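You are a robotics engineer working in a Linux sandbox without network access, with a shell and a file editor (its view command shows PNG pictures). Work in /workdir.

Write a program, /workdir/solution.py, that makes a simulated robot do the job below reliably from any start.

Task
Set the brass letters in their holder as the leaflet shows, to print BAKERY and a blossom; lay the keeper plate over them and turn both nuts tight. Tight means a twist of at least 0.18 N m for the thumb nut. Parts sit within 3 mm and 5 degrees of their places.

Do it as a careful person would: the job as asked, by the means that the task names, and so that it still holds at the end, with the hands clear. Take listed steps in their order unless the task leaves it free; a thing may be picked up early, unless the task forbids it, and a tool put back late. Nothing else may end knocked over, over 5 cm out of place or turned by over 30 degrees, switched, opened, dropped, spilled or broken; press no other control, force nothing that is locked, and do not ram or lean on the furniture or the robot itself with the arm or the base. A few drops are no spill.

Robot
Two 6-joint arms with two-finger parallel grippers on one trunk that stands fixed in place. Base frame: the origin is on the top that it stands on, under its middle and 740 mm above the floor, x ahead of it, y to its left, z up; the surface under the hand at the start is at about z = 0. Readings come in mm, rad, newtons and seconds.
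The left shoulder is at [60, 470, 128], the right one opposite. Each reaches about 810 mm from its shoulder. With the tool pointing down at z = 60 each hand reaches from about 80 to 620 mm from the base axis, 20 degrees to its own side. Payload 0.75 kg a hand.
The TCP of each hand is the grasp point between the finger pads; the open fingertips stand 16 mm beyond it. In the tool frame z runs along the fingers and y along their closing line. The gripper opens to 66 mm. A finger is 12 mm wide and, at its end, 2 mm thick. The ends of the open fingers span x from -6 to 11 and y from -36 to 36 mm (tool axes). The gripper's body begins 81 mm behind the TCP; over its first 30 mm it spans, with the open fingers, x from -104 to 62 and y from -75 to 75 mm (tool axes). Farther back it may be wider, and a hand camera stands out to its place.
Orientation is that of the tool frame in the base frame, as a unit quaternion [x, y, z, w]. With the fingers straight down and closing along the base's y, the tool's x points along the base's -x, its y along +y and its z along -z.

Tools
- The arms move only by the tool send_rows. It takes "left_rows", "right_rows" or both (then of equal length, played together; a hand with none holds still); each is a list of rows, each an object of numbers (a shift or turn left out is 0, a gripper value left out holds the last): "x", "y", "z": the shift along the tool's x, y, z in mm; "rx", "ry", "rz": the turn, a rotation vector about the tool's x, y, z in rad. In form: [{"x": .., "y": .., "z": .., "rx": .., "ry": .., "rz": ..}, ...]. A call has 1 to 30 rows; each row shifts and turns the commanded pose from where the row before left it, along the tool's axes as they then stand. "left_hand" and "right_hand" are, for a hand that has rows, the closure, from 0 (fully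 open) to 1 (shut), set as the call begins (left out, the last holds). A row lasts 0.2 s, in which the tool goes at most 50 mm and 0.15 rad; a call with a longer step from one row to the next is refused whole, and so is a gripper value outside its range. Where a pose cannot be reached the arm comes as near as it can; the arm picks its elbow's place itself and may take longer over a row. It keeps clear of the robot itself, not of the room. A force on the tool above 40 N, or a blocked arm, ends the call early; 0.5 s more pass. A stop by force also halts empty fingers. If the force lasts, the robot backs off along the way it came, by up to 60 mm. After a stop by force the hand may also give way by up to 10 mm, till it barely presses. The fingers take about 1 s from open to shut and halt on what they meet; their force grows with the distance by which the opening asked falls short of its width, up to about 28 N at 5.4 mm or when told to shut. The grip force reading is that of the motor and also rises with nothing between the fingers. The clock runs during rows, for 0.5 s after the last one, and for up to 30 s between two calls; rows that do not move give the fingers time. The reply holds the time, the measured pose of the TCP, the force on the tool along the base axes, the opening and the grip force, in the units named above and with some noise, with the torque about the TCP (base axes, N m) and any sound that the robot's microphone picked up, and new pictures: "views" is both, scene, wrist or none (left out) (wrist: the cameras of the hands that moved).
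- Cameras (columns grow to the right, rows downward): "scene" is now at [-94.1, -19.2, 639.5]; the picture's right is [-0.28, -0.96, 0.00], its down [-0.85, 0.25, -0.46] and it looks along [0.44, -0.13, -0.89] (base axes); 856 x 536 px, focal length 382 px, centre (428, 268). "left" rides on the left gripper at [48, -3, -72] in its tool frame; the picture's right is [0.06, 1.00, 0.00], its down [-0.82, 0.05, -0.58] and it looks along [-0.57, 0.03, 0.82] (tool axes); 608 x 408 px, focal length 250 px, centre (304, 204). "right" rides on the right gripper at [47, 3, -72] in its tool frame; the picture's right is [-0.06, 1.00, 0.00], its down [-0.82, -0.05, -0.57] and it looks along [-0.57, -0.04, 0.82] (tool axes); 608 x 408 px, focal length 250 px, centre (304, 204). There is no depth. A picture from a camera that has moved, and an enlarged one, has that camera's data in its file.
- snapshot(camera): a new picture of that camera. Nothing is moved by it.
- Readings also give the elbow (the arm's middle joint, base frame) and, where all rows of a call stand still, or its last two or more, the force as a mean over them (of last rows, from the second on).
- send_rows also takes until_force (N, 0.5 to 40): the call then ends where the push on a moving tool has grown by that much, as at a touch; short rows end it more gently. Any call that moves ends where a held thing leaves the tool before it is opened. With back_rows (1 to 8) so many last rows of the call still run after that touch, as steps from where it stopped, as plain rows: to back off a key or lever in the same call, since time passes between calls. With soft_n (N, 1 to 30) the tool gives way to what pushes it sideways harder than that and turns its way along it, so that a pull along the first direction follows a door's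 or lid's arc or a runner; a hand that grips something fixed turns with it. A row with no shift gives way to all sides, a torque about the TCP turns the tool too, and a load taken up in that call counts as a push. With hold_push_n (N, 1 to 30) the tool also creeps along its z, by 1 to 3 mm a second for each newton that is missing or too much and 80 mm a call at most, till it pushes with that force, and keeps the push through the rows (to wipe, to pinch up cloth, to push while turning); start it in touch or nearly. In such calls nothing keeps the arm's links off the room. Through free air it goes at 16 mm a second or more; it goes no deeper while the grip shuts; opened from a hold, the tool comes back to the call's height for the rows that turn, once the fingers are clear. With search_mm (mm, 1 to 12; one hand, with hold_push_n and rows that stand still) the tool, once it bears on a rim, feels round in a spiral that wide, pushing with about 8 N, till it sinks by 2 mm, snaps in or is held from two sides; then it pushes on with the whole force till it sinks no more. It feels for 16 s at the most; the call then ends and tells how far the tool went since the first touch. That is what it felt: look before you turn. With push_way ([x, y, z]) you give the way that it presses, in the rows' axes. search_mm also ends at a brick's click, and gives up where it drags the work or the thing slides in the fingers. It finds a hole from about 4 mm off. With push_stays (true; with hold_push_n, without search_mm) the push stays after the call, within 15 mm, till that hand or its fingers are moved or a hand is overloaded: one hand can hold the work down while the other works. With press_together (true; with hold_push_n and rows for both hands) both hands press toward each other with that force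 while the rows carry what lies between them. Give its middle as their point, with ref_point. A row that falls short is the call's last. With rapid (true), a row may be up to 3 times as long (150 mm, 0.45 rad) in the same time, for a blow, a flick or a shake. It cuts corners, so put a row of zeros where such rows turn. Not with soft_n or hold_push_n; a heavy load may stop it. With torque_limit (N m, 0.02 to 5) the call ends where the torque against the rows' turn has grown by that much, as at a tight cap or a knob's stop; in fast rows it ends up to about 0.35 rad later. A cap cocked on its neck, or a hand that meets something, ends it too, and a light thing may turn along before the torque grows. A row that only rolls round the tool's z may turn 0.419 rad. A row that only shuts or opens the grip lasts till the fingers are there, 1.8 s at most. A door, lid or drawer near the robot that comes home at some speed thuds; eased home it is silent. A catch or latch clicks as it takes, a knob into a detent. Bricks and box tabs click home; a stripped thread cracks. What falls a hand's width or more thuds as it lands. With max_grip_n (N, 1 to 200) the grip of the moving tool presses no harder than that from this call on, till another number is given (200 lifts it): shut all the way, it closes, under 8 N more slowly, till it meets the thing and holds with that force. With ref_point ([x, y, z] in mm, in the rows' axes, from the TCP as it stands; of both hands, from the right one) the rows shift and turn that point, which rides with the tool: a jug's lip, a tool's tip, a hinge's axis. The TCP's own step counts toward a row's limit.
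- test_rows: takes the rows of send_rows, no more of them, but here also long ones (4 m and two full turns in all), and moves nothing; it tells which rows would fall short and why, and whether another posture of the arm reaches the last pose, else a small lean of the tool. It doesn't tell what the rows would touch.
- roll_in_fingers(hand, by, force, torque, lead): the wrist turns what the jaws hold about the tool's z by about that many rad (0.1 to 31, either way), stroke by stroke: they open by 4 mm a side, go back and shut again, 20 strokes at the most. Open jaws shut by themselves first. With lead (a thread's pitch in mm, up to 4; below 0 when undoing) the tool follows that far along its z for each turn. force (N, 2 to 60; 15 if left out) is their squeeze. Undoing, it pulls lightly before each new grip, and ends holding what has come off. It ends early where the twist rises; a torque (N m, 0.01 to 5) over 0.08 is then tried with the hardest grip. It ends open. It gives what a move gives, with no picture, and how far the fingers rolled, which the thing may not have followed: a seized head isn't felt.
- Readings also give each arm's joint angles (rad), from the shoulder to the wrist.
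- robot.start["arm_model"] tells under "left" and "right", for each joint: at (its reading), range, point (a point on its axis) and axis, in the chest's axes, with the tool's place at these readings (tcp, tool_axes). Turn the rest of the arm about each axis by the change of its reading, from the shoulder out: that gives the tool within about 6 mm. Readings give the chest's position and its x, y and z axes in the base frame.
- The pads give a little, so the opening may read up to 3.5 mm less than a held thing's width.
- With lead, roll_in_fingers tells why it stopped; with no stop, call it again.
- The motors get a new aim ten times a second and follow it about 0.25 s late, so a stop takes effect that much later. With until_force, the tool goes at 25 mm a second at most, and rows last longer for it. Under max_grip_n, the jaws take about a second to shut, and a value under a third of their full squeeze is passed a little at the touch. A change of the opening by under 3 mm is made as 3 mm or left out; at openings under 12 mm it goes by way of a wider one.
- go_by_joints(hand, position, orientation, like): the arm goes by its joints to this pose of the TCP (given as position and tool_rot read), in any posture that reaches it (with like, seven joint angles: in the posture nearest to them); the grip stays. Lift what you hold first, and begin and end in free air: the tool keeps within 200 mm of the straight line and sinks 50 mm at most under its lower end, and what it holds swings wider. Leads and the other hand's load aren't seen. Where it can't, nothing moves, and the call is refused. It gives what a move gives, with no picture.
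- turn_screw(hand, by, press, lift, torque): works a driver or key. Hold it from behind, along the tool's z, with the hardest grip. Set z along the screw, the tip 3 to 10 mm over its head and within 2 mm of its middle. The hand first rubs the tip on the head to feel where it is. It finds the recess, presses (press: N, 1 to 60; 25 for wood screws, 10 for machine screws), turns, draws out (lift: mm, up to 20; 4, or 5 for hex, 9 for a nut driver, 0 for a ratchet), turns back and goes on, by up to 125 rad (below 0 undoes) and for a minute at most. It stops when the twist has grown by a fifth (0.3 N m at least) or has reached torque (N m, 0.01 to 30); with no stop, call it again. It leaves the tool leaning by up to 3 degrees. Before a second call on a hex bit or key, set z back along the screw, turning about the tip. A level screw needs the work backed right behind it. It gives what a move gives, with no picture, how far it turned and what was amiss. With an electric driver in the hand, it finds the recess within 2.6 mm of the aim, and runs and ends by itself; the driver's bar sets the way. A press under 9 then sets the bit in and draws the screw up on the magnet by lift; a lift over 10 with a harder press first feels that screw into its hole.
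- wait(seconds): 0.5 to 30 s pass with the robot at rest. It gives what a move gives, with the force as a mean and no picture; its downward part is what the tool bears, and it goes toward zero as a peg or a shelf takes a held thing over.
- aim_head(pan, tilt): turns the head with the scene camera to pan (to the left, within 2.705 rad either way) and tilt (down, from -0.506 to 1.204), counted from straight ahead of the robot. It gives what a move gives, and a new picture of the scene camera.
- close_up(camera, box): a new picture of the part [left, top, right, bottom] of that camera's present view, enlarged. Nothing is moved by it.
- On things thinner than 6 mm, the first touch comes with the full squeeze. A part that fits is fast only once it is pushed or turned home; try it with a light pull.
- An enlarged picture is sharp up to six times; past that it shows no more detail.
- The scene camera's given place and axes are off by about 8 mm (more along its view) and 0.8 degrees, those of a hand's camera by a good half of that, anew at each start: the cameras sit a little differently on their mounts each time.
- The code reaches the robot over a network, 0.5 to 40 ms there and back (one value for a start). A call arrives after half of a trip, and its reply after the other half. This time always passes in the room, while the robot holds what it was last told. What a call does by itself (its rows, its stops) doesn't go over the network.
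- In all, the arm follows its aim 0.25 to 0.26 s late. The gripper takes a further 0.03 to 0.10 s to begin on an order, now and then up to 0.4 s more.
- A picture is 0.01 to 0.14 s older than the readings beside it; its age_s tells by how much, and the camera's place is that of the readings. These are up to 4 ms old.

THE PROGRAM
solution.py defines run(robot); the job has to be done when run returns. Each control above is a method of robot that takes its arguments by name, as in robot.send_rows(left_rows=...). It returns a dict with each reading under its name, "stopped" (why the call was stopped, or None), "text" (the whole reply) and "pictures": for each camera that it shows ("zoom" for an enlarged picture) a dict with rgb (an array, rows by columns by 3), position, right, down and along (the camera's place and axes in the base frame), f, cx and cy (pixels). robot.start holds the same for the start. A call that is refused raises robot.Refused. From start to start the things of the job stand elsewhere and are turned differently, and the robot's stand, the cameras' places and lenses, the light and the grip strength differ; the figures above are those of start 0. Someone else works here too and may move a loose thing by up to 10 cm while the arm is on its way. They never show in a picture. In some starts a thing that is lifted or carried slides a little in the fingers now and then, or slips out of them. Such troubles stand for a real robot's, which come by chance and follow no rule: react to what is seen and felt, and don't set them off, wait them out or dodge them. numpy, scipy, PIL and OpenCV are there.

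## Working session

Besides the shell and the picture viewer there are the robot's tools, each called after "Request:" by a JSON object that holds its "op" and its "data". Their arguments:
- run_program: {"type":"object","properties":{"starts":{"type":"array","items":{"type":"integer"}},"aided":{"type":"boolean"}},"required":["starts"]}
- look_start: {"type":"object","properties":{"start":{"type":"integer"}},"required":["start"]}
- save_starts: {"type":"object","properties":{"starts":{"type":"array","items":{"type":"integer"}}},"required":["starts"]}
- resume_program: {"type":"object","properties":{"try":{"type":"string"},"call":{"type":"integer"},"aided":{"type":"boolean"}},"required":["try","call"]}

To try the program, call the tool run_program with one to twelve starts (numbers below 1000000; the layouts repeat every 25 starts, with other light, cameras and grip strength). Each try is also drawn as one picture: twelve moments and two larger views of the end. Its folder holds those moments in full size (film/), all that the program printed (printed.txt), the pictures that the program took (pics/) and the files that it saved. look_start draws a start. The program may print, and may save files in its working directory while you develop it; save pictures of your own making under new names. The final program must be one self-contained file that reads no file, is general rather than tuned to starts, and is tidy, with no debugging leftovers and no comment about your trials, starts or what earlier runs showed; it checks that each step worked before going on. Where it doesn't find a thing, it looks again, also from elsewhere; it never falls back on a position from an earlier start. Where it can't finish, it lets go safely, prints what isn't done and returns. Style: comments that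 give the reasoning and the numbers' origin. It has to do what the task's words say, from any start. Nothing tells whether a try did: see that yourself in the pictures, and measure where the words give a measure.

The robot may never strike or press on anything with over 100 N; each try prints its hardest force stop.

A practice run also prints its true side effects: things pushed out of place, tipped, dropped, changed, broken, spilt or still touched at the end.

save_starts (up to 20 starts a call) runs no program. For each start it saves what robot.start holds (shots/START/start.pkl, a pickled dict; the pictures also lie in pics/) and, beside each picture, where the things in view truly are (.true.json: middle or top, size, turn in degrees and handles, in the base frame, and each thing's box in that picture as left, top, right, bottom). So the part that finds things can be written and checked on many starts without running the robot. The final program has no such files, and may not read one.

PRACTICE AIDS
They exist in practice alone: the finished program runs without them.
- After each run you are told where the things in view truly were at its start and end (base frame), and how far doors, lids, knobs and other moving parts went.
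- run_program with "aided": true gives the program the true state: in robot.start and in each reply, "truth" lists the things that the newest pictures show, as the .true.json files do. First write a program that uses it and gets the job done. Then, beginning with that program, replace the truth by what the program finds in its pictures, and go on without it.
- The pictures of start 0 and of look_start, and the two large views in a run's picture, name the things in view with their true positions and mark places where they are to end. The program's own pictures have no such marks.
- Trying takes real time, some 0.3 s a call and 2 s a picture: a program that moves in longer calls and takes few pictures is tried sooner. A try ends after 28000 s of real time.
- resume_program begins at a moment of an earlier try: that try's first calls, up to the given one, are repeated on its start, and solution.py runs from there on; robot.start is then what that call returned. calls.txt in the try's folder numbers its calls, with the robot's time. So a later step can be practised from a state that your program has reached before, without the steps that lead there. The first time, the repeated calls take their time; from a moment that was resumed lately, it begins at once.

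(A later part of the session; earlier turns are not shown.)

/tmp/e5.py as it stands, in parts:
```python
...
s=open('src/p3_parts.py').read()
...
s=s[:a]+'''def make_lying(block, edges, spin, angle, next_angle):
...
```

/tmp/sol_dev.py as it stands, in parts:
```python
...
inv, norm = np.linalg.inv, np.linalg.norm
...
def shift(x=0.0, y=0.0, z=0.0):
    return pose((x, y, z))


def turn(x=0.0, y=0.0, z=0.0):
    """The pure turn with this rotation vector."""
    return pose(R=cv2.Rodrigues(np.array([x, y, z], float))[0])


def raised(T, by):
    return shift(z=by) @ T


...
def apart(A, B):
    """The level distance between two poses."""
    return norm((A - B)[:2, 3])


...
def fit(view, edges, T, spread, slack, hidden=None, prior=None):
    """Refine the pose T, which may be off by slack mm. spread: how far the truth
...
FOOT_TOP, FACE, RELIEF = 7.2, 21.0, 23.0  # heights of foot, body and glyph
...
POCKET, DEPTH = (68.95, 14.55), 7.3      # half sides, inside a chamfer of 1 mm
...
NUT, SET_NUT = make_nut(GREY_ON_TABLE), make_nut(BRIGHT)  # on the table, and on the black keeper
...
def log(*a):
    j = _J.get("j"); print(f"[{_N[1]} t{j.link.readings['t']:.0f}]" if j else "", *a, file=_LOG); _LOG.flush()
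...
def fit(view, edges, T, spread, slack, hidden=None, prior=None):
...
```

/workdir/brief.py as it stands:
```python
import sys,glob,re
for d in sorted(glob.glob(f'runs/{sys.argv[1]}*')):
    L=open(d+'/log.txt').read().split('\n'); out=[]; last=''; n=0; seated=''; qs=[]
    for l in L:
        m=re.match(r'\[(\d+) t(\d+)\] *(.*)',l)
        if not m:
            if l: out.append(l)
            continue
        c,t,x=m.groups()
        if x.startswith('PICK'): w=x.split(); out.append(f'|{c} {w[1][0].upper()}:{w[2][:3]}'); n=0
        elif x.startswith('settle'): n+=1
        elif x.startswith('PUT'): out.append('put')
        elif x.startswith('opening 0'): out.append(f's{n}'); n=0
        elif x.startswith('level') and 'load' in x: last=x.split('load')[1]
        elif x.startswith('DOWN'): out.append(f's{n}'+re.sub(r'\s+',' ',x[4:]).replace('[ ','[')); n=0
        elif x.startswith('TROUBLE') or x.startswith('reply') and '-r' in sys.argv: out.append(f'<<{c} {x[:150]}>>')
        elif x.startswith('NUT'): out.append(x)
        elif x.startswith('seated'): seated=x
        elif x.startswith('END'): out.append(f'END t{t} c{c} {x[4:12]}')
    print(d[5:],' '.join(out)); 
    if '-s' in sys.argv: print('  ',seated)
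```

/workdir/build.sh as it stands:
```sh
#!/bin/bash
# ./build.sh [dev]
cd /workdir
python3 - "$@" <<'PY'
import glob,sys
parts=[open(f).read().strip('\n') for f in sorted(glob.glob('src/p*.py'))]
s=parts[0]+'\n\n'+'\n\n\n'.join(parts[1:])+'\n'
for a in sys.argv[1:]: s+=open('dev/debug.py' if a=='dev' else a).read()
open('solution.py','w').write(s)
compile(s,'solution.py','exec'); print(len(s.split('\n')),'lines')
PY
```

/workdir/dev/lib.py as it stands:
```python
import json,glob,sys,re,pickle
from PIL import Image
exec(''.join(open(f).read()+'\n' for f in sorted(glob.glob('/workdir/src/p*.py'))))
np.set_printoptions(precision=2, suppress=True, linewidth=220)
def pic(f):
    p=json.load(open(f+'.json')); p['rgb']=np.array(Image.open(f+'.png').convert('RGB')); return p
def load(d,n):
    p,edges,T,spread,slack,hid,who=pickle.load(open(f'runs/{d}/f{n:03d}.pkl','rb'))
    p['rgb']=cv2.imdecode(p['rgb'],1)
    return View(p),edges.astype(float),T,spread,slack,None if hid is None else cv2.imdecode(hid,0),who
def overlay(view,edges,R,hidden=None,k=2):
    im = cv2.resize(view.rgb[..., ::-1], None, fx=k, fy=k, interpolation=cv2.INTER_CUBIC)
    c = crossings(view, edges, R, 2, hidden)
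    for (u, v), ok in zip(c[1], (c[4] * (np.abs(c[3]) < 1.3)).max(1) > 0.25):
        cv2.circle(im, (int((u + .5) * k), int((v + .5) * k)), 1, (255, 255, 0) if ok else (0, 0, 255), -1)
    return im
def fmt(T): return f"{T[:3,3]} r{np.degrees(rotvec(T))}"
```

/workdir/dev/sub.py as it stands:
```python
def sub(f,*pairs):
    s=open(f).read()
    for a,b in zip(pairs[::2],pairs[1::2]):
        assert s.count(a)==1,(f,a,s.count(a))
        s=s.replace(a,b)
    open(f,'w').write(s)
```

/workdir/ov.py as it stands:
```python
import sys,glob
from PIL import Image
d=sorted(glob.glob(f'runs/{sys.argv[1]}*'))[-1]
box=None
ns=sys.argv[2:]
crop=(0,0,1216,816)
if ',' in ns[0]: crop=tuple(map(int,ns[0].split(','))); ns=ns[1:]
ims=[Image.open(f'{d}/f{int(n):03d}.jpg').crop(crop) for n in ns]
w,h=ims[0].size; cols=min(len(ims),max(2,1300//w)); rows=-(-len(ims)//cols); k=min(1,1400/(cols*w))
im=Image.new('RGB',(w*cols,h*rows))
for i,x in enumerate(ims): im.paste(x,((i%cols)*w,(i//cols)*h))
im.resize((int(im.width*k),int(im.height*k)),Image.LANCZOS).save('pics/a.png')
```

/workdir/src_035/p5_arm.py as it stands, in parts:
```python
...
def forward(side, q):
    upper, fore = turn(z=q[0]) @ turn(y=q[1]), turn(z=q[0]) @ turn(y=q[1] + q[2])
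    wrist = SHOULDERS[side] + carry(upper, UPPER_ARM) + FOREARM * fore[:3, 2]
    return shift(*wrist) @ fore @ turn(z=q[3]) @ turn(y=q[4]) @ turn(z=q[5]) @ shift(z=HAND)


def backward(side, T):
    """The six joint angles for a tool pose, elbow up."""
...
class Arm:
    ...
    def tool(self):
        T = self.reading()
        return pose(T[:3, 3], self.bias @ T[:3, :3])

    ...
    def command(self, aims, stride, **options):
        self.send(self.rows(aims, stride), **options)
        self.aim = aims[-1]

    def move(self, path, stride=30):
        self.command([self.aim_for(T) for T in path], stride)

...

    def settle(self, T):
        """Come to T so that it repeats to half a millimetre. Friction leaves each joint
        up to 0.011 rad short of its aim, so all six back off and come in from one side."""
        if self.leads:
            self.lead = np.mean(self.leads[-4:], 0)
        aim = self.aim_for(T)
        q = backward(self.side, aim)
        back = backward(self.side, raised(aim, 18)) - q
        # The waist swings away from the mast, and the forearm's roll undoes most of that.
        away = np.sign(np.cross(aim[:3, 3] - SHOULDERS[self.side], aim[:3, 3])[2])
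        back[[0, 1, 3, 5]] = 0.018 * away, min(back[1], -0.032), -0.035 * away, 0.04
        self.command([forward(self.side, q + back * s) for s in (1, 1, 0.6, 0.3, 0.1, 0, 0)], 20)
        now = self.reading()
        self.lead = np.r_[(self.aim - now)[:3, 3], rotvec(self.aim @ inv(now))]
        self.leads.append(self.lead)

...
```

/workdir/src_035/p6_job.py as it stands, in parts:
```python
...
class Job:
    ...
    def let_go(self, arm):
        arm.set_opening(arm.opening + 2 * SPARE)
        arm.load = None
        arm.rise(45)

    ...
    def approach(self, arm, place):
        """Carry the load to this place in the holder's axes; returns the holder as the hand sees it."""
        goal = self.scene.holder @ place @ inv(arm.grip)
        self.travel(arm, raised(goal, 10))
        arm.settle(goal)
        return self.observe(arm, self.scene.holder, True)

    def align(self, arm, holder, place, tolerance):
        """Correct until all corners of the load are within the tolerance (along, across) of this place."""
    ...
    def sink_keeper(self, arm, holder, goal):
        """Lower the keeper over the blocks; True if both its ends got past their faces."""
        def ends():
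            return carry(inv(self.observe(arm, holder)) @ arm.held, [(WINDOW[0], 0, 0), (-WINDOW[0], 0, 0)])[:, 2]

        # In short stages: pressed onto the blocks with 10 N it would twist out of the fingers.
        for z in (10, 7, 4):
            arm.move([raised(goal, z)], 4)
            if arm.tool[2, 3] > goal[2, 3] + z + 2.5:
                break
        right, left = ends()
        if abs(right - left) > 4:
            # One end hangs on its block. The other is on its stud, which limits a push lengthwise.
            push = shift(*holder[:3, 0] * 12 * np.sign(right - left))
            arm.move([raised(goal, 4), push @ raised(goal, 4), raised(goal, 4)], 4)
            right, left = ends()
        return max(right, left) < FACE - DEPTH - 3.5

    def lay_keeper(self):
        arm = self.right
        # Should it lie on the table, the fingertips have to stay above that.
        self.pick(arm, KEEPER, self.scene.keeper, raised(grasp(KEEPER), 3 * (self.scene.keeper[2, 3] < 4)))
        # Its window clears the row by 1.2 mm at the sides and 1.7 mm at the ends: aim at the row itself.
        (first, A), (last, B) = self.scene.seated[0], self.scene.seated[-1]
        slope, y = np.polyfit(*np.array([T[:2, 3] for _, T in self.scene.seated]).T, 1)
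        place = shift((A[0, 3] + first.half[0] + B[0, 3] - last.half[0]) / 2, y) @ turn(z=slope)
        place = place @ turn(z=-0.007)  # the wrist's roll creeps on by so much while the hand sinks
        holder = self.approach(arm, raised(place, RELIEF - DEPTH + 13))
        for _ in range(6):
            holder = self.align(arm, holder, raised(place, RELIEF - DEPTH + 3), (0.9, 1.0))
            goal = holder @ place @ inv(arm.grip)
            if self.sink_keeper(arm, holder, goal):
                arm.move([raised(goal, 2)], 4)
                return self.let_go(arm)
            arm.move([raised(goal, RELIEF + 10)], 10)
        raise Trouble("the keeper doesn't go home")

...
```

```bash
cd /workdir && cat > /tmp/e.py <<'E'
exec(open('dev/sub.py').read())
sub('src/p5_arm.py','''    def settle(self, T):''','''    def draw_up(self, by):
        """Lift off something narrow. Shoulder, elbow and wrist reverse, so each is first given twice
        its friction; else they start one by one and swing the tool 5 mm toward the shoulder."""
        start = forward(self.side, backward(self.side, self.aim) + (0, -0.02, -0.022, 0, 0.017, 0))
        self.command([start, raised(start, by)], 6)

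    def settle(self, T):''')
sub('src/p6_job.py','''        # Its window clears the row by 1.2 mm at the sides and 1.7 mm at the ends: aim at the row itself.
        (first, A), (last, B) = self.scene.seated[0], self.scene.seated[-1]
        slope, y = np.polyfit(*np.array([T[:2, 3] for _, T in self.scene.seated]).T, 1)
        place = shift((A[0, 3] + first.half[0] + B[0, 3] - last.half[0]) / 2, y) @ turn(z=slope)
        place = place @ turn(z=-0.007)  # the wrist's roll creeps on by so much while the hand sinks
        holder = self.approach(arm, raised(place, RELIEF - DEPTH + 13))
        for _ in range(6):
            holder = self.align(arm, holder, raised(place, RELIEF - DEPTH + 3), (0.9, 1.0))
            goal = holder @ place @ inv(arm.grip)
            if self.sink_keeper(arm, holder, goal):
                arm.move([raised(goal, 2)], 4)
                return self.let_go(arm)
            arm.move([raised(goal, RELIEF + 10)], 10)
''','''        # Its holes clear the studs by 1 mm and its window the row by 1.2 mm: aim between the two. Seen at
        # a slant, its rounded edges put it 1.2 mm too far off. The wrist rolls 0.007 rad on as it sinks.
        middle = shift(-1.2, np.mean([T[1, 3] for _, T in self.scene.seated]) / 2) @ turn(z=-0.007)
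        holder = self.approach(arm, raised(middle, RELIEF - DEPTH + 13))
        for aside in (0, 0, -1.2, 1.2, -0.6, 0.6):
            place = shift(aside) @ middle
            holder = self.align(arm, holder, raised(place, RELIEF - DEPTH + 3), (0.7, 0.9))
            goal = holder @ place @ inv(arm.grip)
            if self.sink_keeper(arm, holder, goal):
                arm.move([raised(goal, 2)], 4)
                return self.let_go(arm)
            arm.draw_up(18)
''','''            if arm.tool[2, 3] > goal[2, 3] + z + 2.5:
                break
        right''','''            if arm.tool[2, 3] > goal[2, 3] + z + 2.5 and arm.lift < -6:
                break
        right''')
E
python3 /tmp/e.py; grep -n "NUT tw\|opening 0.0" runs/035_start67/log.txt | tail -13 | head -3; cat > solution.py <<'E'
import numpy as np
def run(robot):
    def go(rows, **k):
        r = robot.send_rows(right_rows=rows, **k); return r
    def yaw():
        t = [t for t in robot.snapshot(camera="right")["truth"] if "nut" in t["name"] and t["centre"][1] > -100]
        return [x["yaw"] for x in t]
    def sweep(name, n=14):
        out = []
        for k in range(n):
            r = go([{"rz": 0.02}] * 3 + [{}] * 2, ref_point=[4.3, 0, 0])
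            out.append(f'{r["right_torque"][2]:.2f}/{r["right_joint angles"][6]:.2f}')
        print(name, r["right_finger_force"], " ".join(out), np.round(r["right_ft_force"]), yaw())
    print(yaw(), robot.start["right_torque"], robot.start["right_joint angles"][6])
    sweep("gripped")
    go([{}] * 6, right_hand=0.41); go([{"rz": -0.28}] * 3, ref_point=[4.3, 0, 0])
    sweep("open", 5)
E
```

```text
848:[701 t1160]  opening 0.0 -> 24.8 f23.2
849:[703 t1171] NUT tw0.29-
862:[713 t1185]  opening 0.0 -> 25.0 f23.4
```

Request:
{"op": "resume_program", "data": {"try": "035_start67", "call": 701, "aided": true}}

```text
start 67: the program ran to its end; ended at 1192 s after 24 calls; force stops 0; side effects: type keeper is still touched; picture: runs/038_start67/film.png
truly, at the start (base frame, mm): letter b block middle [143.0, 83.0, 12.0], turned -89.0 degrees; letter a block middle [278.0, -331.0, 12.0], turned 171.0 degrees; letter k block middle [-1.0, 114.0, 12.0], turned -107.0 degrees; letter e block middle [265.0, 93.0, 12.0], turned -64.0 degrees; letter r block middle [-1.0, -189.0, 12.0], turned 89.0 degrees; letter y block middle [49.0, 169.0, 12.0], turned 80.0 degrees; blossom block middle [50.0, -124.0, 12.0], turned -148.0 degrees; keeper plate middle [268.0, -110.0, 17.0], turned -90.0 degrees; thumb nut middle [314.0, 240.0, 5.0], turned 103.0 degrees; thumb nut middle [131.0, -311.0, 5.0], turned -63.0 degrees; leaflet middle [487.0, -128.0, 133.0], turned -94.0 degrees; keeper rest middle [268.0, -110.0, 7.0], turned -90.0 degrees; type holder middle [160.0, -110.0, 20.0], turned -90.0 degrees; letter p block middle [70.0, 80.0, 12.0], turned -86.0 degrees; letter f block middle [80.0, -380.0, 12.0], turned -85.0 degrees; gold foil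 reel middle [560.0, -440.0, 50.0], turned 90.0 degrees
truly, at the end (base frame, mm): letter b block middle [159.0, -171.0, 26.0], turned -90.0 degrees; letter a block middle [159.0, -152.0, 26.0], turned -90.0 degrees; letter k block middle [159.0, -131.0, 26.0], turned -90.0 degrees; letter e block middle [159.0, -112.0, 26.0], turned -90.0 degrees; blossom block middle [159.0, -52.0, 26.0], turned -90.0 degrees; keeper plate middle [160.0, -111.0, 24.0], turned -90.0 degrees; thumb nut middle [159.0, -8.0, 32.0], turned 176.0 degrees; thumb nut middle [159.0, -213.0, 32.0], turned -78.0 degrees; type holder middle [159.0, -111.0, 20.0], turned -90.0 degrees; letter p block middle [70.0, 80.0, 12.0], turned -86.0 degrees; keeper rest middle [267.0, -111.0, 7.0], turned -90.0 degrees; cake slice blank right side middle [217.0, 643.0, 1.0], turned to -0.0 degrees (shut 90.0, open 0.0); cake slice blank right ear middle [109.0, 610.0, 1.0], turned to -0.0 degrees (shut 107.0, open 0.0); cake slice blank middle [207.0, 700.0, 1.0], turned -90.0 degrees; leaflet middle [487.0, -128.0, 133.0], turned -94.0 degrees; leaflet middle [508.0, 700.0, 133.0], turned -90.0 degrees
truly, parts that move: cake slice blank right side turns from 90 (shut) to 0 (open) degrees: -0 at the start, -0 to -0 on the way, -0 at the end; cake slice blank right ear turns from 107 (shut) to 0 (open) degrees: -0 at the start, -0 to -0 on the way, -0 at the end
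[-177.0] [0.02, 0.08, 0.04] -2.745
gripped 23.4 0.11/-2.69 0.20/-2.63 0.21/-2.57 0.27/-2.51 0.34/-2.46 0.30/-2.40 0.24/-2.33 0.23/-2.27 0.21/-2.21 0.11/-2.15 0.12/-2.09 0.08/-2.03 0.20/-1.97 0.27/-1.91 [ 0. -1.  3.] [176.0]
open 0.1 0.08/-2.69 0.12/-2.63 0.09/-2.57 0.03/-2.50 0.05/-2.45 [0. 2. 1.] [176.0]
```

```bash
cd /workdir && ./build.sh dev && cat > b.sh <<'E'
#!/bin/bash
python3 brief.py $1 | sed 's/NUT //g; s/ s[0-9]\b//g; s/|[0-9]* [LR]:[A-Za-z]* put//g; s/\[-\?0\.[0-9]* -\?0\.[0-9]* -\?[01]\.[0-9]*\]//g; s/  */ /g; s/|[0-9]* R:[BAKERY] |/|/g; s/|[0-9]* R:[BAKERY] |/|/g; s/|[0-9]* R:[BAKERY] |/|/g; s/tip \[[^]]*\]//g; s/catch True//g; s/TROUBLE //g; s/the right arm stopped in//g; s/(right hand): the held thing//g; s/  */ /g' | cut -c1-${2:-900}
E
chmod +x b.sh
```

```text
1497 lines
```

Request:
{"op": "run_program", "data": {"starts": [53,56,65,92,72,73,74,60]}}

```text
start 53: the program ran to its end; ended at 1115 s after 644 calls; force stops 0; side effects: none; picture: runs/039_start53/film.png
truly, at the start (base frame, mm): letter b block middle [119.0, 116.0, 12.0], turned 108.0 degrees; letter a block middle [3.0, -226.0, 12.0], turned 71.0 degrees; letter k block middle [22.0, 157.0, 12.0], turned 43.0 degrees; letter e block middle [-11.0, 82.0, 12.0], turned -155.0 degrees; letter r block middle [327.0, -312.0, 12.0], turned -68.0 degrees; letter y block middle [172.0, 279.0, 12.0], turned -60.0 degrees; blossom block middle [29.0, -117.0, 12.0], turned -109.0 degrees; keeper plate middle [278.0, -21.0, 17.0], turned -74.0 degrees; thumb nut middle [241.0, 178.0, 5.0], turned -80.0 degrees; thumb nut middle [245.0, -207.0, 5.0], turned -68.0 degrees; leaflet middle [490.0, -179.0, 133.0], turned -84.0 degrees; keeper rest middle [278.0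, -21.0, 7.0], turned -74.0 degrees; type holder middle [160.0, -110.0, 20.0], turned -90.0 degrees; letter p block middle [70.0, 80.0, 12.0], turned -86.0 degrees; letter f block middle [80.0, -380.0, 12.0], turned -85.0 degrees; gold foil reel middle [560.0, -440.0, 50.0], turned 90.0 degrees
truly, at the end (base frame, mm): letter b block middle [159.0, -171.0, 26.0], turned -90.0 degrees; letter a block middle [159.0, -152.0, 26.0], turned -90.0 degrees; letter k block middle [159.0, -131.0, 26.0], turned -90.0 degrees; letter e block middle [159.0, -112.0, 26.0], turned -90.0 degrees; letter r block middle [159.0, -93.0, 26.0], turned -90.0 degrees; letter y block middle [159.0, -73.0, 26.0], turned -90.0 degrees; blossom block middle [159.0, -54.0, 26.0], turned 90.0 degrees; keeper plate middle [159.0, -111.0, 24.0], turned -90.0 degrees; thumb nut middle [159.0, -8.0, 32.0], turned -106.0 degrees; thumb nut middle [159.0, -213.0, 32.0], turned -94.0 degrees; cake slice blank right side middle [217.0, 643.0, 1.0], turned to -0.0 degrees (shut 90.0, open 0.0); letter f block middle [80.0, -380.0, 12.0], turned -85.0 degrees; cake slice blank right ear middle [109.0, 610.0, 1.0], turned to -0.0 degrees (shut 107.0, open 0.0); cake slice blank middle [207.0, 700.0, 1.0], turned -90.0 degrees; silver foil reel middle [540.0, -520.0, 30.0], turned 90.0 degrees; gold foil reel middle [560.0, -440.0, 50.0], turned 90.0 degrees
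truly, parts that move: cake slice blank right side turns from 90 (shut) to 0 (open) degrees: -0 at the start, -0 to -0 on the way, -0 at the end; cake slice blank right ear turns from 107 (shut) to 0 (open) degrees: -0 at the start, -0 to -0 on the way, -0 at the end
Done.

start 56: the program ran to its end; ended at 1254 s after 765 calls; force stops 0; side effects: none; picture: runs/039_start56/film.png
truly, at the start (base frame, mm): letter b block middle [21.0, 147.0, 12.0], turned 145.0 degrees; letter a block middle [59.0, -72.0, 12.0], turned -52.0 degrees; letter k block middle [213.0, 218.0, 12.0], turned 68.0 degrees; letter e block middle [124.0, 173.0, 12.0], turned 76.0 degrees; letter r block middle [26.0, -320.0, 12.0], turned 119.0 degrees; letter y block middle [213.0, 141.0, 12.0], turned -152.0 degrees; blossom block middle [37.0, -198.0, 12.0], turned 68.0 degrees; keeper plate middle [312.0, -34.0, 17.0], turned -87.0 degrees; thumb nut middle [47.0, 247.0, 5.0], turned 72.0 degrees; thumb nut middle [275.0, -208.0, 5.0], turned -80.0 degrees; keeper rest middle [312.0, -34.0, 7.0], turned -87.0 degrees; type holder middle [160.0, -60.0, 20.0], turned -90.0 degrees; leaflet middle [500.0, -21.0, 133.0], turned -84.0 degrees; letter p block middle [70.0, 130.0, 12.0], turned -86.0 degrees; letter f block middle [80.0, -330.0, 12.0], turned -85.0 degrees; gold foil reel middle [560.0, -390.0, 50.0], turned 90.0 degrees
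truly, at the end (base frame, mm): letter b block middle [159.0, -121.0, 26.0], turned -90.0 degrees; letter a block middle [159.0, -102.0, 26.0], turned -90.0 degrees; letter k block middle [159.0, -81.0, 26.0], turned -90.0 degrees; letter e block middle [159.0, -62.0, 26.0], turned -90.0 degrees; letter r block middle [159.0, -43.0, 26.0], turned -90.0 degrees; letter y block middle [159.0, -24.0, 26.0], turned -90.0 degrees; blossom block middle [159.0, -4.0, 26.0], turned 90.0 degrees; keeper plate middle [159.0, -60.0, 24.0], turned -90.0 degrees; thumb nut middle [159.0, 42.0, 32.0], turned 179.0 degrees; thumb nut middle [159.0, -163.0, 32.0], turned -102.0 degrees; letter f block middle [80.0, -330.0, 12.0], turned -85.0 degrees; cake slice blank right side middle [218.0, 692.0, 1.0], turned to -0.0 degrees (shut 90.0, open 0.0); cake slice blank right ear middle [109.0, 660.0, 1.0], turned to -0.0 degrees (shut 107.0, open 0.0); silver foil reel middle [540.0, -470.0, 30.0], turned 90.0 degrees; gold foil reel middle [560.0, -390.0, 50.0], turned 90.0 degrees; brown slice lid middle [307.0, -759.0, 16.0], turned -170.0 degrees
truly, parts that move: cake slice blank right side turns from 90 (shut) to 0 (open) degrees: -0 at the start, -0 to -0 on the way, -0 at the end; cake slice blank right ear turns from 107 (shut) to 0 (open) degrees: -0 at the start, -0 to -0 on the way, -0 at the end
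Trying again: the left arm stopped in row 7 (left hand): the held thing left the tool.
Done.

start 65: the program ran to its end; ended at 1435 s after 881 calls; force stops 0; side effects: none; picture: runs/039_start65/film.png
truly, at the start (base frame, mm): letter b block middle [221.0, 98.0, 12.0], turned 98.0 degrees; letter a block middle [-62.0, -54.0, 12.0], turned -167.0 degrees; letter k block middle [45.0, 220.0, 12.0], turned -53.0 degrees; letter e block middle [183.0, -14.0, 12.0], turned -163.0 degrees; letter r block middle [209.0, -389.0, 12.0], turned -139.0 degrees; letter y block middle [210.0, 193.0, 12.0], turned 31.0 degrees; blossom block middle [162.0, -246.0, 12.0], turned -56.0 degrees; keeper plate middle [254.0, -46.0, 17.0], turned -89.0 degrees; thumb nut middle [322.0, 153.0, 5.0], turned -37.0 degrees; thumb nut middle [-31.0, -332.0, 5.0], turned -57.0 degrees; leaflet middle [437.0, -118.0, 133.0], turned -96.0 degrees; gold foil reel middle [510.0, -390.0, 50.0], turned 90.0 degrees; keeper rest middle [254.0, -46.0, 7.0], turned -89.0 degrees; silver foil reel middle [490.0, -470.0, 30.0], turned 90.0 degrees; type holder middle [110.0, -60.0, 20.0], turned -90.0 degrees; letter p block middle [20.0, 130.0, 12.0], turned -86.0 degrees
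truly, at the end (base frame, mm): letter b block middle [109.0, -121.0, 26.0], turned -90.0 degrees; letter a block middle [109.0, -102.0, 26.0], turned -90.0 degrees; letter k block middle [109.0, -81.0, 26.0], turned -90.0 degrees; letter e block middle [109.0, -62.0, 26.0], turned -90.0 degrees; letter r block middle [109.0, -43.0, 26.0], turned -90.0 degrees; letter y block middle [109.0, -24.0, 26.0], turned -90.0 degrees; blossom block middle [109.0, -4.0, 26.0], turned -90.0 degrees; keeper plate middle [110.0, -62.0, 24.0], turned -90.0 degrees; thumb nut middle [109.0, 42.0, 32.0], turned -33.0 degrees; thumb nut middle [109.0, -163.0, 32.0], turned -76.0 degrees; silver foil reel middle [490.0, -470.0, 30.0], turned 90.0 degrees; gold foil reel middle [510.0, -390.0, 50.0], turned 90.0 degrees; cake slice blank right side middle [168.0, 692.0, 1.0], turned to -0.0 degrees (shut 90.0, open 0.0); letter f block middle [30.0, -330.0, 12.0], turned -85.0 degrees; cake slice blank right ear middle [59.0, 660.0, 1.0], turned to -0.0 degrees (shut 107.0, open 0.0); brown slice lid middle [257.0, -759.0, 16.0], turned -170.0 degrees
truly, parts that move: cake slice blank right side turns from 90 (shut) to 0 (open) degrees: -0 at the start, -0 to -0 on the way, -0 at the end; cake slice blank right ear turns from 107 (shut) to 0 (open) degrees: -0 at the start, -0 to -0 on the way, -0 at the end
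Trying again: the right arm stopped in row 13 (right hand): the held thing left the tool.
Done.

start 92: the program ran to its end; ended at 1210 s after 732 calls; force stops 0; side effects: none; picture: runs/039_start92/film.png
truly, at the start (base frame, mm): letter b block middle [143.0, 83.0, 12.0], turned -89.0 degrees; letter a block middle [278.0, -331.0, 12.0], turned 171.0 degrees; letter k block middle [-1.0, 114.0, 12.0], turned -107.0 degrees; letter e block middle [265.0, 93.0, 12.0], turned -64.0 degrees; letter r block middle [-1.0, -189.0, 12.0], turned 89.0 degrees; letter y block middle [49.0, 169.0, 12.0], turned 80.0 degrees; blossom block middle [50.0, -124.0, 12.0], turned -148.0 degrees; keeper plate middle [268.0, -110.0, 17.0], turned -90.0 degrees; thumb nut middle [314.0, 240.0, 5.0], turned 103.0 degrees; thumb nut middle [131.0, -311.0, 5.0], turned -63.0 degrees; leaflet middle [487.0, -128.0, 133.0], turned -94.0 degrees; keeper rest middle [268.0, -110.0, 7.0], turned -90.0 degrees; type holder middle [160.0, -110.0, 20.0], turned -90.0 degrees; letter p block middle [70.0, 80.0, 12.0], turned -86.0 degrees; letter f block middle [80.0, -380.0, 12.0], turned -85.0 degrees; gold foil reel middle [560.0, -440.0, 50.0], turned 90.0 degrees
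truly, at the end (base frame, mm): letter b block middle [159.0, -171.0, 26.0], turned -90.0 degrees; letter a block middle [159.0, -152.0, 26.0], turned -90.0 degrees; letter k block middle [159.0, -131.0, 26.0], turned -90.0 degrees; letter e block middle [159.0, -112.0, 26.0], turned -90.0 degrees; letter r block middle [159.0, -93.0, 26.0], turned -90.0 degrees; letter y block middle [159.0, -74.0, 26.0], turned -90.0 degrees; blossom block middle [159.0, -54.0, 26.0], turned -90.0 degrees; keeper plate middle [160.0, -110.0, 24.0], turned -90.0 degrees; thumb nut middle [159.0, -8.0, 32.0], turned 175.0 degrees; thumb nut middle [159.0, -213.0, 32.0], turned -87.0 degrees; cake slice blank right side middle [217.0, 643.0, 1.0], turned to -0.0 degrees (shut 90.0, open 0.0); letter f block middle [80.0, -380.0, 12.0], turned -85.0 degrees; cake slice blank right ear middle [109.0, 610.0, 1.0], turned to -0.0 degrees (shut 107.0, open 0.0); cake slice blank middle [207.0, 700.0, 1.0], turned -90.0 degrees; silver foil reel middle [540.0, -520.0, 30.0], turned 90.0 degrees; gold foil reel middle [560.0, -440.0, 50.0], turned 90.0 degrees
truly, parts that move: cake slice blank right side turns from 90 (shut) to 0 (open) degrees: -0 at the start, -0 to -0 on the way, -0 at the end; cake slice blank right ear turns from 107 (shut) to 0 (open) degrees: -0 at the start, -0 to -0 on the way, -0 at the end
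Trying again: the R is not where it was.
Done.

start 72: the program ran to its end; ended at 1263 s after 744 calls; force stops 0; side effects: none; picture: runs/039_start72/film.png
truly, at the start (base frame, mm): letter b block middle [34.0, 143.0, 12.0], turned 31.0 degrees; letter a block middle [213.0, -463.0, 12.0], turned 71.0 degrees; letter k block middle [110.0, 184.0, 12.0], turned -101.0 degrees; letter e block middle [309.0, 39.0, 12.0], turned 3.0 degrees; letter r block middle [230.0, -230.0, 12.0], turned 114.0 degrees; letter y block middle [7.0, 86.0, 12.0], turned 124.0 degrees; blossom block middle [314.0, -211.0, 12.0], turned 68.0 degrees; keeper plate middle [247.0, -78.0, 17.0], turned -88.0 degrees; thumb nut middle [264.0, 170.0, 5.0], turned 28.0 degrees; thumb nut middle [265.0, -348.0, 5.0], turned -77.0 degrees; leaflet middle [499.0, -112.0, 133.0], turned -96.0 degrees; keeper rest middle [247.0, -78.0, 7.0], turned -88.0 degrees; type holder middle [160.0, -110.0, 20.0], turned -90.0 degrees; letter p block middle [70.0, 80.0, 12.0], turned -86.0 degrees; letter f block middle [80.0, -380.0, 12.0], turned -85.0 degrees; gold foil reel middle [560.0, -440.0, 50.0], turned 90.0 degrees
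truly, at the end (base frame, mm): letter b block middle [159.0, -171.0, 26.0], turned -90.0 degrees; letter a block middle [159.0, -152.0, 26.0], turned -90.0 degrees; letter k block middle [159.0, -131.0, 26.0], turned -90.0 degrees; letter e block middle [159.0, -112.0, 26.0], turned -90.0 degrees; letter r block middle [159.0, -93.0, 26.0], turned -90.0 degrees; letter y block middle [159.0, -73.0, 26.0], turned -90.0 degrees; blossom block middle [159.0, -54.0, 26.0], turned 90.0 degrees; keeper plate middle [159.0, -111.0, 24.0], turned -90.0 degrees; thumb nut middle [159.0, -8.0, 32.0], turned 94.0 degrees; thumb nut middle [159.0, -213.0, 32.0], turned -94.0 degrees; cake slice blank right side middle [218.0, 642.0, 1.0], turned to -0.0 degrees (shut 90.0, open 0.0); letter f block middle [80.0, -380.0, 12.0], turned -85.0 degrees; cake slice blank right ear middle [109.0, 610.0, 1.0], turned to -0.0 degrees (shut 107.0, open 0.0); cake slice blank middle [208.0, 700.0, 1.0], turned -90.0 degrees; silver foil reel middle [540.0, -520.0, 30.0], turned 90.0 degrees; gold foil reel middle [560.0, -440.0, 50.0], turned 90.0 degrees
truly, parts that move: cake slice blank right side turns from 90 (shut) to 0 (open) degrees: -0 at the start, -0 to -0 on the way, -0 at the end; cake slice blank right ear turns from 107 (shut) to 0 (open) degrees: -0 at the start, -0 to -0 on the way, -0 at the end
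Trying again: the B is not where it was.
Trying again: the right arm stopped in row 4 (right hand): the held thing left the tool.
Done.

start 73: the program ran to its end; ended at 1427 s after 857 calls; force stops 0; side effects: none; picture: runs/039_start73/film.png
truly, at the start (base frame, mm): letter b block middle [135.0, 202.0, 12.0], turned -130.0 degrees; letter a block middle [215.0, -425.0, 12.0], turned 4.0 degrees; letter k block middle [20.0, 272.0, 12.0], turned -117.0 degrees; letter e block middle [211.0, 304.0, 12.0], turned 141.0 degrees; letter r block middle [3.0, -109.0, 12.0], turned 171.0 degrees; letter y block middle [46.0, 180.0, 12.0], turned -167.0 degrees; blossom block middle [206.0, -279.0, 12.0], turned 131.0 degrees; keeper plate middle [224.0, 32.0, 17.0], turned -101.0 degrees; thumb nut middle [128.0, 140.0, 5.0], turned -20.0 degrees; thumb nut middle [257.0, -186.0, 5.0], turned 94.0 degrees; leaflet middle [439.0, -118.0, 133.0], turned -80.0 degrees; keeper rest middle [224.0, 32.0, 7.0], turned -101.0 degrees; type holder middle [110.0, -60.0, 20.0], turned -90.0 degrees; gold foil reel middle [510.0, -390.0, 50.0], turned 90.0 degrees; letter p block middle [20.0, 130.0, 12.0], turned -86.0 degrees
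truly, at the end (base frame, mm): letter b block middle [109.0, -121.0, 26.0], turned -90.0 degrees; letter a block middle [109.0, -102.0, 26.0], turned -90.0 degrees; letter k block middle [109.0, -81.0, 26.0], turned -90.0 degrees; letter e block middle [109.0, -62.0, 26.0], turned -90.0 degrees; letter r block middle [109.0, -43.0, 26.0], turned -90.0 degrees; letter y block middle [109.0, -24.0, 26.0], turned -90.0 degrees; blossom block middle [109.0, -4.0, 26.0], turned 90.0 degrees; keeper plate middle [110.0, -61.0, 24.0], turned -90.0 degrees; thumb nut middle [109.0, 42.0, 32.0], turned 6.0 degrees; thumb nut middle [109.0, -163.0, 32.0], turned 76.0 degrees; silver foil reel middle [490.0, -470.0, 30.0], turned 90.0 degrees; gold foil reel middle [510.0, -390.0, 50.0], turned 90.0 degrees; cake slice blank right side middle [167.0, 693.0, 1.0], turned to -0.0 degrees (shut 90.0, open 0.0); letter f block middle [30.0, -330.0, 12.0], turned -85.0 degrees; cake slice blank right ear middle [59.0, 660.0, 1.0], turned to -0.0 degrees (shut 107.0, open 0.0); brown slice lid middle [257.0, -759.0, 16.0], turned -170.0 degrees
truly, parts that move: cake slice blank right side turns from 90 (shut) to 0 (open) degrees: -0 at the start, -0 to -0 on the way, -0 at the end; cake slice blank right ear turns from 107 (shut) to 0 (open) degrees: -0 at the start, -0 to -0 on the way, -0 at the end
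Done.

start 74: the program ran to its end; ended at 1182 s after 693 calls; force stops 0; side effects: none; picture: runs/039_start74/film.png
truly, at the start (base frame, mm): letter b block middle [318.0, 43.0, 12.0], turned 79.0 degrees; letter a block middle [184.0, -332.0, 12.0], turned 35.0 degrees; letter k block middle [36.0, 259.0, 12.0], turned -133.0 degrees; letter e block middle [187.0, 96.0, 12.0], turned -23.0 degrees; letter r block middle [112.0, -339.0, 12.0], turned 38.0 degrees; letter y block middle [302.0, -91.0, 12.0], turned -35.0 degrees; blossom block middle [200.0, -402.0, 12.0], turned 37.0 degrees; keeper plate middle [203.0, -162.0, 17.0], turned -85.0 degrees; thumb nut middle [201.0, 281.0, 5.0], turned -24.0 degrees; thumb nut middle [-41.0, -163.0, 5.0], turned -3.0 degrees; leaflet middle [477.0, -51.0, 133.0], turned -90.0 degrees; gold foil reel middle [510.0, -390.0, 50.0], turned 90.0 degrees; silver foil reel middle [490.0, -470.0, 30.0], turned 90.0 degrees; keeper rest middle [203.0, -162.0, 7.0], turned -85.0 degrees; type holder middle [110.0, -60.0, 20.0], turned -90.0 degrees; letter p block middle [20.0, 130.0, 12.0], turned -86.0 degrees
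truly, at the end (base frame, mm): letter b block middle [109.0, -121.0, 26.0], turned -90.0 degrees; letter a block middle [109.0, -102.0, 26.0], turned -90.0 degrees; letter k block middle [109.0, -81.0, 26.0], turned -90.0 degrees; letter e block middle [109.0, -62.0, 26.0], turned -90.0 degrees; letter r block middle [109.0, -43.0, 26.0], turned -90.0 degrees; letter y block middle [109.0, -24.0, 26.0], turned -90.0 degrees; blossom block middle [109.0, -4.0, 26.0], turned 90.0 degrees; keeper plate middle [109.0, -61.0, 24.0], turned -90.0 degrees; thumb nut middle [109.0, 42.0, 37.0], turned 12.0 degrees; thumb nut middle [109.0, -163.0, 32.0], turned -21.0 degrees; silver foil reel middle [490.0, -470.0, 30.0], turned 90.0 degrees; gold foil reel middle [510.0, -390.0, 50.0], turned 90.0 degrees; cake slice blank right side middle [168.0, 692.0, 1.0], turned to -0.0 degrees (shut 90.0, open 0.0); letter f block middle [30.0, -330.0, 12.0], turned -85.0 degrees; cake slice blank right ear middle [59.0, 660.0, 1.0], turned to -0.0 degrees (shut 107.0, open 0.0); brown slice lid middle [257.0, -759.0, 16.0], turned -170.0 degrees
truly, parts that move: cake slice blank right side turns from 90 (shut) to 0 (open) degrees: -0 at the start, -0 to -0 on the way, -0 at the end; cake slice blank right ear turns from 107 (shut) to 0 (open) degrees: -0 at the start, -0 to -0 on the way, -0 at the end
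Trying again: the B is not where it was.
Trying again: the nut is not where it was.
Trying again: the nut is not where it was.
Trying again: the nut is not where it was.
Trying again: the nut is not where it was.
Trying again: the nut is not where it was.
Trying again: the nut is not where it was.
Trying again: the nut is not where it was.
Trying again: the nut is not where it was.
Trying again: the nut is not where it was.
Trying again: the nut is not where it was.
Not done: tighten the left nut

start 60: the program ran to its end; ended at 1236 s after 731 calls; force stops 0; side effects: none; picture: runs/039_start60/film.png
truly, at the start (base frame, mm): letter b block middle [202.0, 290.0, 12.0], turned 10.0 degrees; letter a block middle [36.0, -158.0, 12.0], turned 11.0 degrees; letter k block middle [83.0, 206.0, 12.0], turned -45.0 degrees; letter e block middle [99.0, 160.0, 12.0], turned -87.0 degrees; letter r block middle [193.0, -299.0, 12.0], turned 141.0 degrees; letter y block middle [265.0, 132.0, 12.0], turned -110.0 degrees; blossom block middle [258.0, -272.0, 12.0], turned -14.0 degrees; keeper plate middle [293.0, -114.0, 17.0], turned -89.0 degrees; thumb nut middle [79.0, -49.0, 5.0], turned 31.0 degrees; thumb nut middle [18.0, -301.0, 5.0], turned -155.0 degrees; leaflet middle [473.0, -109.0, 133.0], turned -96.0 degrees; keeper rest middle [293.0, -114.0, 7.0], turned -89.0 degrees; type holder middle [160.0, -110.0, 20.0], turned -90.0 degrees; letter p block middle [70.0, 80.0, 12.0], turned -86.0 degrees; letter f block middle [80.0, -380.0, 12.0], turned -85.0 degrees; gold foil reel middle [560.0, -440.0, 50.0], turned 90.0 degrees
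truly, at the end (base frame, mm): letter b block middle [159.0, -171.0, 26.0], turned -90.0 degrees; letter a block middle [159.0, -152.0, 26.0], turned -90.0 degrees; letter k block middle [159.0, -131.0, 26.0], turned -90.0 degrees; letter e block middle [159.0, -112.0, 26.0], turned -90.0 degrees; letter r block middle [159.0, -93.0, 26.0], turned -90.0 degrees; letter y block middle [159.0, -74.0, 26.0], turned -90.0 degrees; blossom block middle [159.0, -53.0, 26.0], turned -90.0 degrees; keeper plate middle [159.0, -111.0, 24.0], turned -90.0 degrees; thumb nut middle [159.0, -8.0, 32.0], turned 176.0 degrees; thumb nut middle [159.0, -213.0, 32.0], turned 180.0 degrees; cake slice blank right side middle [217.0, 643.0, 1.0], turned to -0.0 degrees (shut 90.0, open 0.0); letter f block middle [80.0, -380.0, 12.0], turned -85.0 degrees; cake slice blank right ear middle [109.0, 610.0, 1.0], turned to -0.0 degrees (shut 107.0, open 0.0); cake slice blank middle [207.0, 700.0, 1.0], turned -90.0 degrees; silver foil reel middle [540.0, -520.0, 30.0], turned 90.0 degrees; gold foil reel middle [560.0, -440.0, 50.0], turned 90.0 degrees
truly, parts that move: cake slice blank right side turns from 90 (shut) to 0 (open) degrees: -0 at the start, -0 to -0 on the way, -0 at the end; cake slice blank right ear turns from 107 (shut) to 0 (open) degrees: -0 at the start, -0 to -0 on the way, -0 at the end
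Trying again: the E is not where it was.
Done.
```

```bash
cd /workdir; ./b.sh 039 520; grep -B7 "TROUBLE the nut is not" runs/039_start74/log.txt | head -18 | cut -c1-220;  python3 ov.py 039_start74 0,0,1216,816 $(grep -B2 "TROUBLE the nut is not" runs/039_start74/log.txt | grep -o "fit[0-9]* " | head -2 | tr -d 'a-z_' | tr '\n' ' ')
```

```text
039_start53 |198 R:E [2. -0.2 3.6] |315 R:blo |342 R:kee [-1.2 -0.1 5.1 0. -1.1 0.1] |375 R:nut tw0.29+ |502 R:nut tw0.29+ tw0.29+ END t1113 c644 cpu 90.6
039_start56 |350 R:Y [-0.1 -0.4 0. ] |379 R:blo |403 R:kee [-2. -0.2 5.2 -0.1 -0.3 -0.3] |443 R:nut tw0.29+ <<561 the left arm stopped in row 7 (left hand): the held thing left the tool>> |572 R:nut s12 tw0.29+ tw0.29+ END t1250 c765 cpu 116.
039_start60 |195 R:E <<199 the E is not where it was>> |349 R:blo |375 R:kee [-1.5 -0.4 3.9 -0.1 -0. -0.4] |419 R:nut tw0.29+ |547 R:nut tw0.29- tw0.25+ tw0.29+ END t1234 c731 cpu 99.2
039_start65 |228 R:R <<241 row 13 left the tool>> seek R tipped 1.57 [ 240.3 -196.8 -0. ] h-49.9 tilt[0. 0.] |283 R:R [-2. -2.9 7.5] |343 R:Y [1.1 -0.3 -0.3] |373 R:blo |398 R:kee [-2.1 -0.2 8.5 0.2 -4.6 -0.4] [-1. -0.5 3.9 0.3 -2.3 -0.4] |435 R:nut s10 tw0.29- tw0.25- tw0.22+ |613 R:nut tw0.29- tw0.25- tw0.22+ tw0.29- tw0.25+ END t1434 c881 cpu 112.
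039_start72 |59 R:B <<63 the B is not where it was>> |70 R:B [0.3 -0.4 -0. ] |134 R:A <<143 row 4 left the tool>> |382 R:blo [-0.1 -0.3 1. ] |409 R:kee [-2.3 0.8 13.1 0. -0.1 -0.1] [-1.6 0.1 4.8 0.2 0.5 -0.2] |447 R:nut tw0.29+ |584 R:nut tw0.29+ tw0.29+ END t1262 c744 cpu 104.
039_start73 |116 R:A [-0.3 -0.5 1. ] |382 R:blo |410 R:kee [-1.3 -0.1 4. 0. -0. 0. ] |444 R:nut tw0.29- tw0.25+ |605 R:nut tw0.29- tw0.25+ tw0.29- tw0.25- tw0.22+ END t1425 c857 cpu 109.
039_start74 |30 L:B <<34 the B is not where it was>> |292 R:R [0.3 -0.4 0. ] |349 R:blo |376 R:kee [-1.7 0. 6.1 0.1 -1.2 0.2] |408 R:nut tw0.29+ |549 R:nut <<594 the nut is not where it was>> <<605 the nut is not where it was>> <<616 the nut is not where it was>> <<626 the nut is not where it was>> <<636 the nut is not where it was>> <<648 the nut is not where it was>> <<659 the nut is not where it was>> <<669 the nut is not where it was>> <<681 the nut is not where it was>> <<691 the nut is not where it was>> END 
039_start92 |257 R:R <<262 the R is not where it was>> |355 R:blo [-0.3 -2.5 7.6] |385 R:kee [-1.1 -0.2 4.7 -0.1 -0. -0.3] |418 R:nut s11 tw0.29+ |570 R:nut tw0.29+ tw0.29+ END t1209 c732 cpu 97.8
[589 t951]    seated B:0.99,0.2,0.3 A:0.00,-0.1,0.1 K:-0.03,-0.0,-0.0 E:0.02,-0.0,0.3 R:-0.01,-0.1,-0.0 Y:0.01,0.0,0.1 bl:-0.08,-0.2,0.0
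[589 t951]    loose ?:485,-386,-0 F:30,-331,-85 P:20,130,-86 ?:387,148,-0 ?:-95,420,-0 ?:137,420,-0
[591 t961]  move right [107.9  42.9  87.6] err [ -1.5  -0.6 -11.5] r[-1.5 -0.1  0.7] F[ 1.  10.2  0.1]
[592 t963]  opening 40.0 -> 41.0 f0.0
[593 t965]  settle right [107.9  42.9  82.6] err [-0.3  1.   2. ] r[-0.1 -0.1  0.2] lead [-0.6 -1.7 -2.9] F[0.9 0.2 2.9]
[594 t965]   search sight s0.38 d [ 4.7 -1.3  0. ] r[ 0.  0. -0.]
[594 t965]   fit138 sight q0.39 d [-0.1 -0.3 -1.2] r[-0.  -0.3 -0. ]
[594 t965] TROUBLE the nut is not where it was
--
[600 t974]    seated B:0.97,0.2,0.4 A:0.01,-0.1,0.1 K:-0.03,-0.0,0.1 E:0.02,-0.0,0.3 R:-0.03,-0.1,0.1 Y:0.02,0.0,0.0 bl:-0.07,-0.2,0.1
[600 t974]    loose ?:485,-386,-0 F:30,-331,-85 P:20,130,-86 ?:387,148,-0 ?:-79,420,-0 ?:137,420,-0
[602 t984]  move right [107.9  42.9  87.6] err [ -1.6  -1.6 -14.6] r[-1.2 -0.1  0.7] F[ 1.4  8.9 -0.6]
[603 t986]  opening 40.0 -> 41.0 f0.1
[604 t988]  settle right [107.9  42.9  82.6] err [ 0.8 -0.7 -1.5] r[-0.1  0.2 -0.3] lead [-1.4 -1.  -1.4] F[0.3 0.4 1.3]
[605 t988]   search sight s0.37 d [-3.3 14.   0. ] r[ 0.  0. -0.]
[605 t988]   fit139 sight q0.23 d [ 1.1 -0.1  2.4] r[-0.  0. -0.]
[605 t988] TROUBLE the nut is not where it was
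--
```

View /workdir/pics/a.png

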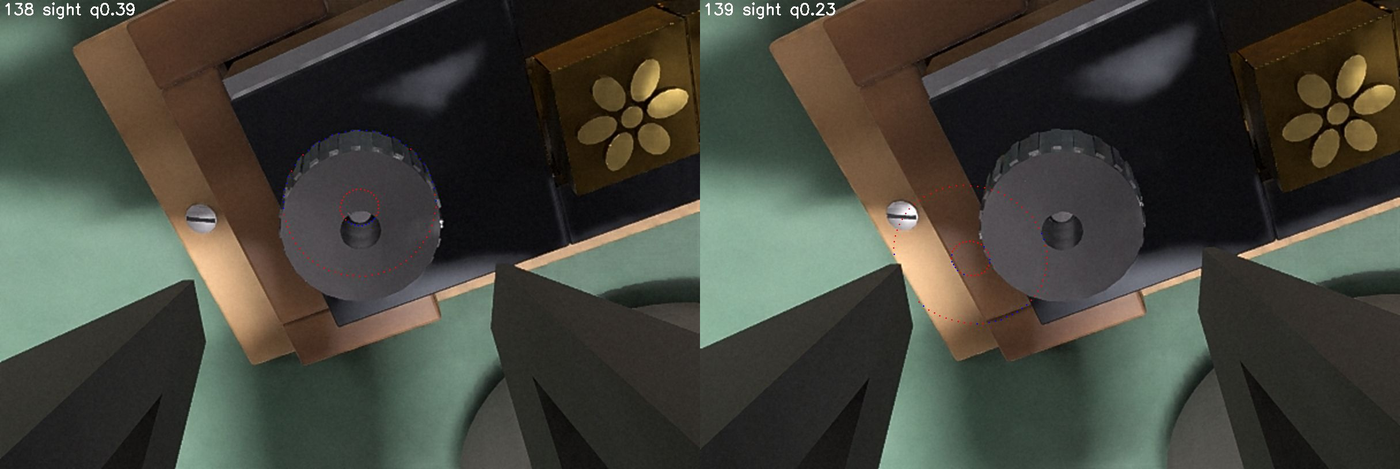

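```bash
cd /workdir && cat > dev/t8.py <<'E'
exec(open('dev/lib.py').read())
R=[]
for d in sorted(glob.glob('runs/03[59]_*')):
    L=open(d+'/log.txt').read(); d=d[5:]
    for m in re.finditer(r'search sight s(\S+) d \[([^\]]*)\].*\n.*fit(\d+) sight q(\S+)',L):
        v,e,T,sp,sl,h,_=load(d,int(m[3]))
        if len(e)!=len(NUT.edges): continue
        T0=T@shift(*-np.array(m[2].split(),float))
        A,qa=fit(v,e,T,sp,sl,h)
        r=[fit(v,e,T0@shift(x,y),sp,2,h) for x in range(-16,17,4) for y in range(-16,17,4)]
        B,qb=max(r,key=lambda f:f[1]); n=sum(apart(f[0],B)<1 for f in r); q2=max([f[1] for f in r if apart(f[0],B)>3]+[0])
        R.append((qa,qb,q2,n,norm((A-B)[:3,3]),float(m[1])))
        if qb<0.7 or R[-1][4]>1.5 or n<2: print(d,m[3],np.array(R[-1]),(B-T0)[:3,3])
R=np.array(R); print(len(R)); print(np.percentile(R,[0,5,50,95,100],axis=0))
E
python3 dev/t8.py
```

```text
035_start59 147 [0.63 0.79 0.37 4.   2.83 0.58] [-3.29  2.92  0.74]
035_start69 126 [ 0.02  0.11  0.08  2.   10.46  0.08] [-5.54 -9.04 -1.32]
039_start74 138 [0.39 0.87 0.29 7.   7.74 0.38] [ 3.   -2.64  6.5 ]
039_start74 139 [ 0.23  0.89  0.29  7.   17.35  0.37] [ 2.91 -2.97  6.4 ]
039_start74 140 [0.39 0.91 0.31 8.   7.88 0.42] [ 3.16 -2.85  6.69]
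039_start74 141 [0.38 0.86 0.31 6.   7.49 0.39] [ 3.13 -2.65  6.34]
039_start74 142 [0.38 0.83 0.29 7.   8.31 0.41] [ 2.89 -2.74  6.49]
039_start74 143 [0.39 0.85 0.28 6.   7.24 0.4 ] [ 2.8  -2.78  6.15]
039_start74 144 [0.38 0.84 0.28 8.   8.01 0.42] [ 3.09 -2.9   6.06]
039_start74 145 [0.4  0.85 0.29 8.   8.14 0.39] [ 3.21 -2.81  6.22]
039_start74 146 [0.39 0.88 0.29 7.   7.78 0.39] [ 2.97 -2.82  6.74]
039_start74 147 [0.32 0.88 0.23 7.   3.74 0.43] [ 2.86 -3.85  5.7 ]
275
[[ 0.02  0.11  0.08  2.    0.    0.08]
 [ 0.76  0.8   0.17  4.    0.    0.47]
 [ 0.9   0.9   0.3   6.    0.02  0.87]
 [ 0.96  0.96  0.4   8.    0.07  0.95]
 [ 0.98  0.98  0.48  9.   17.35  0.96]]
```

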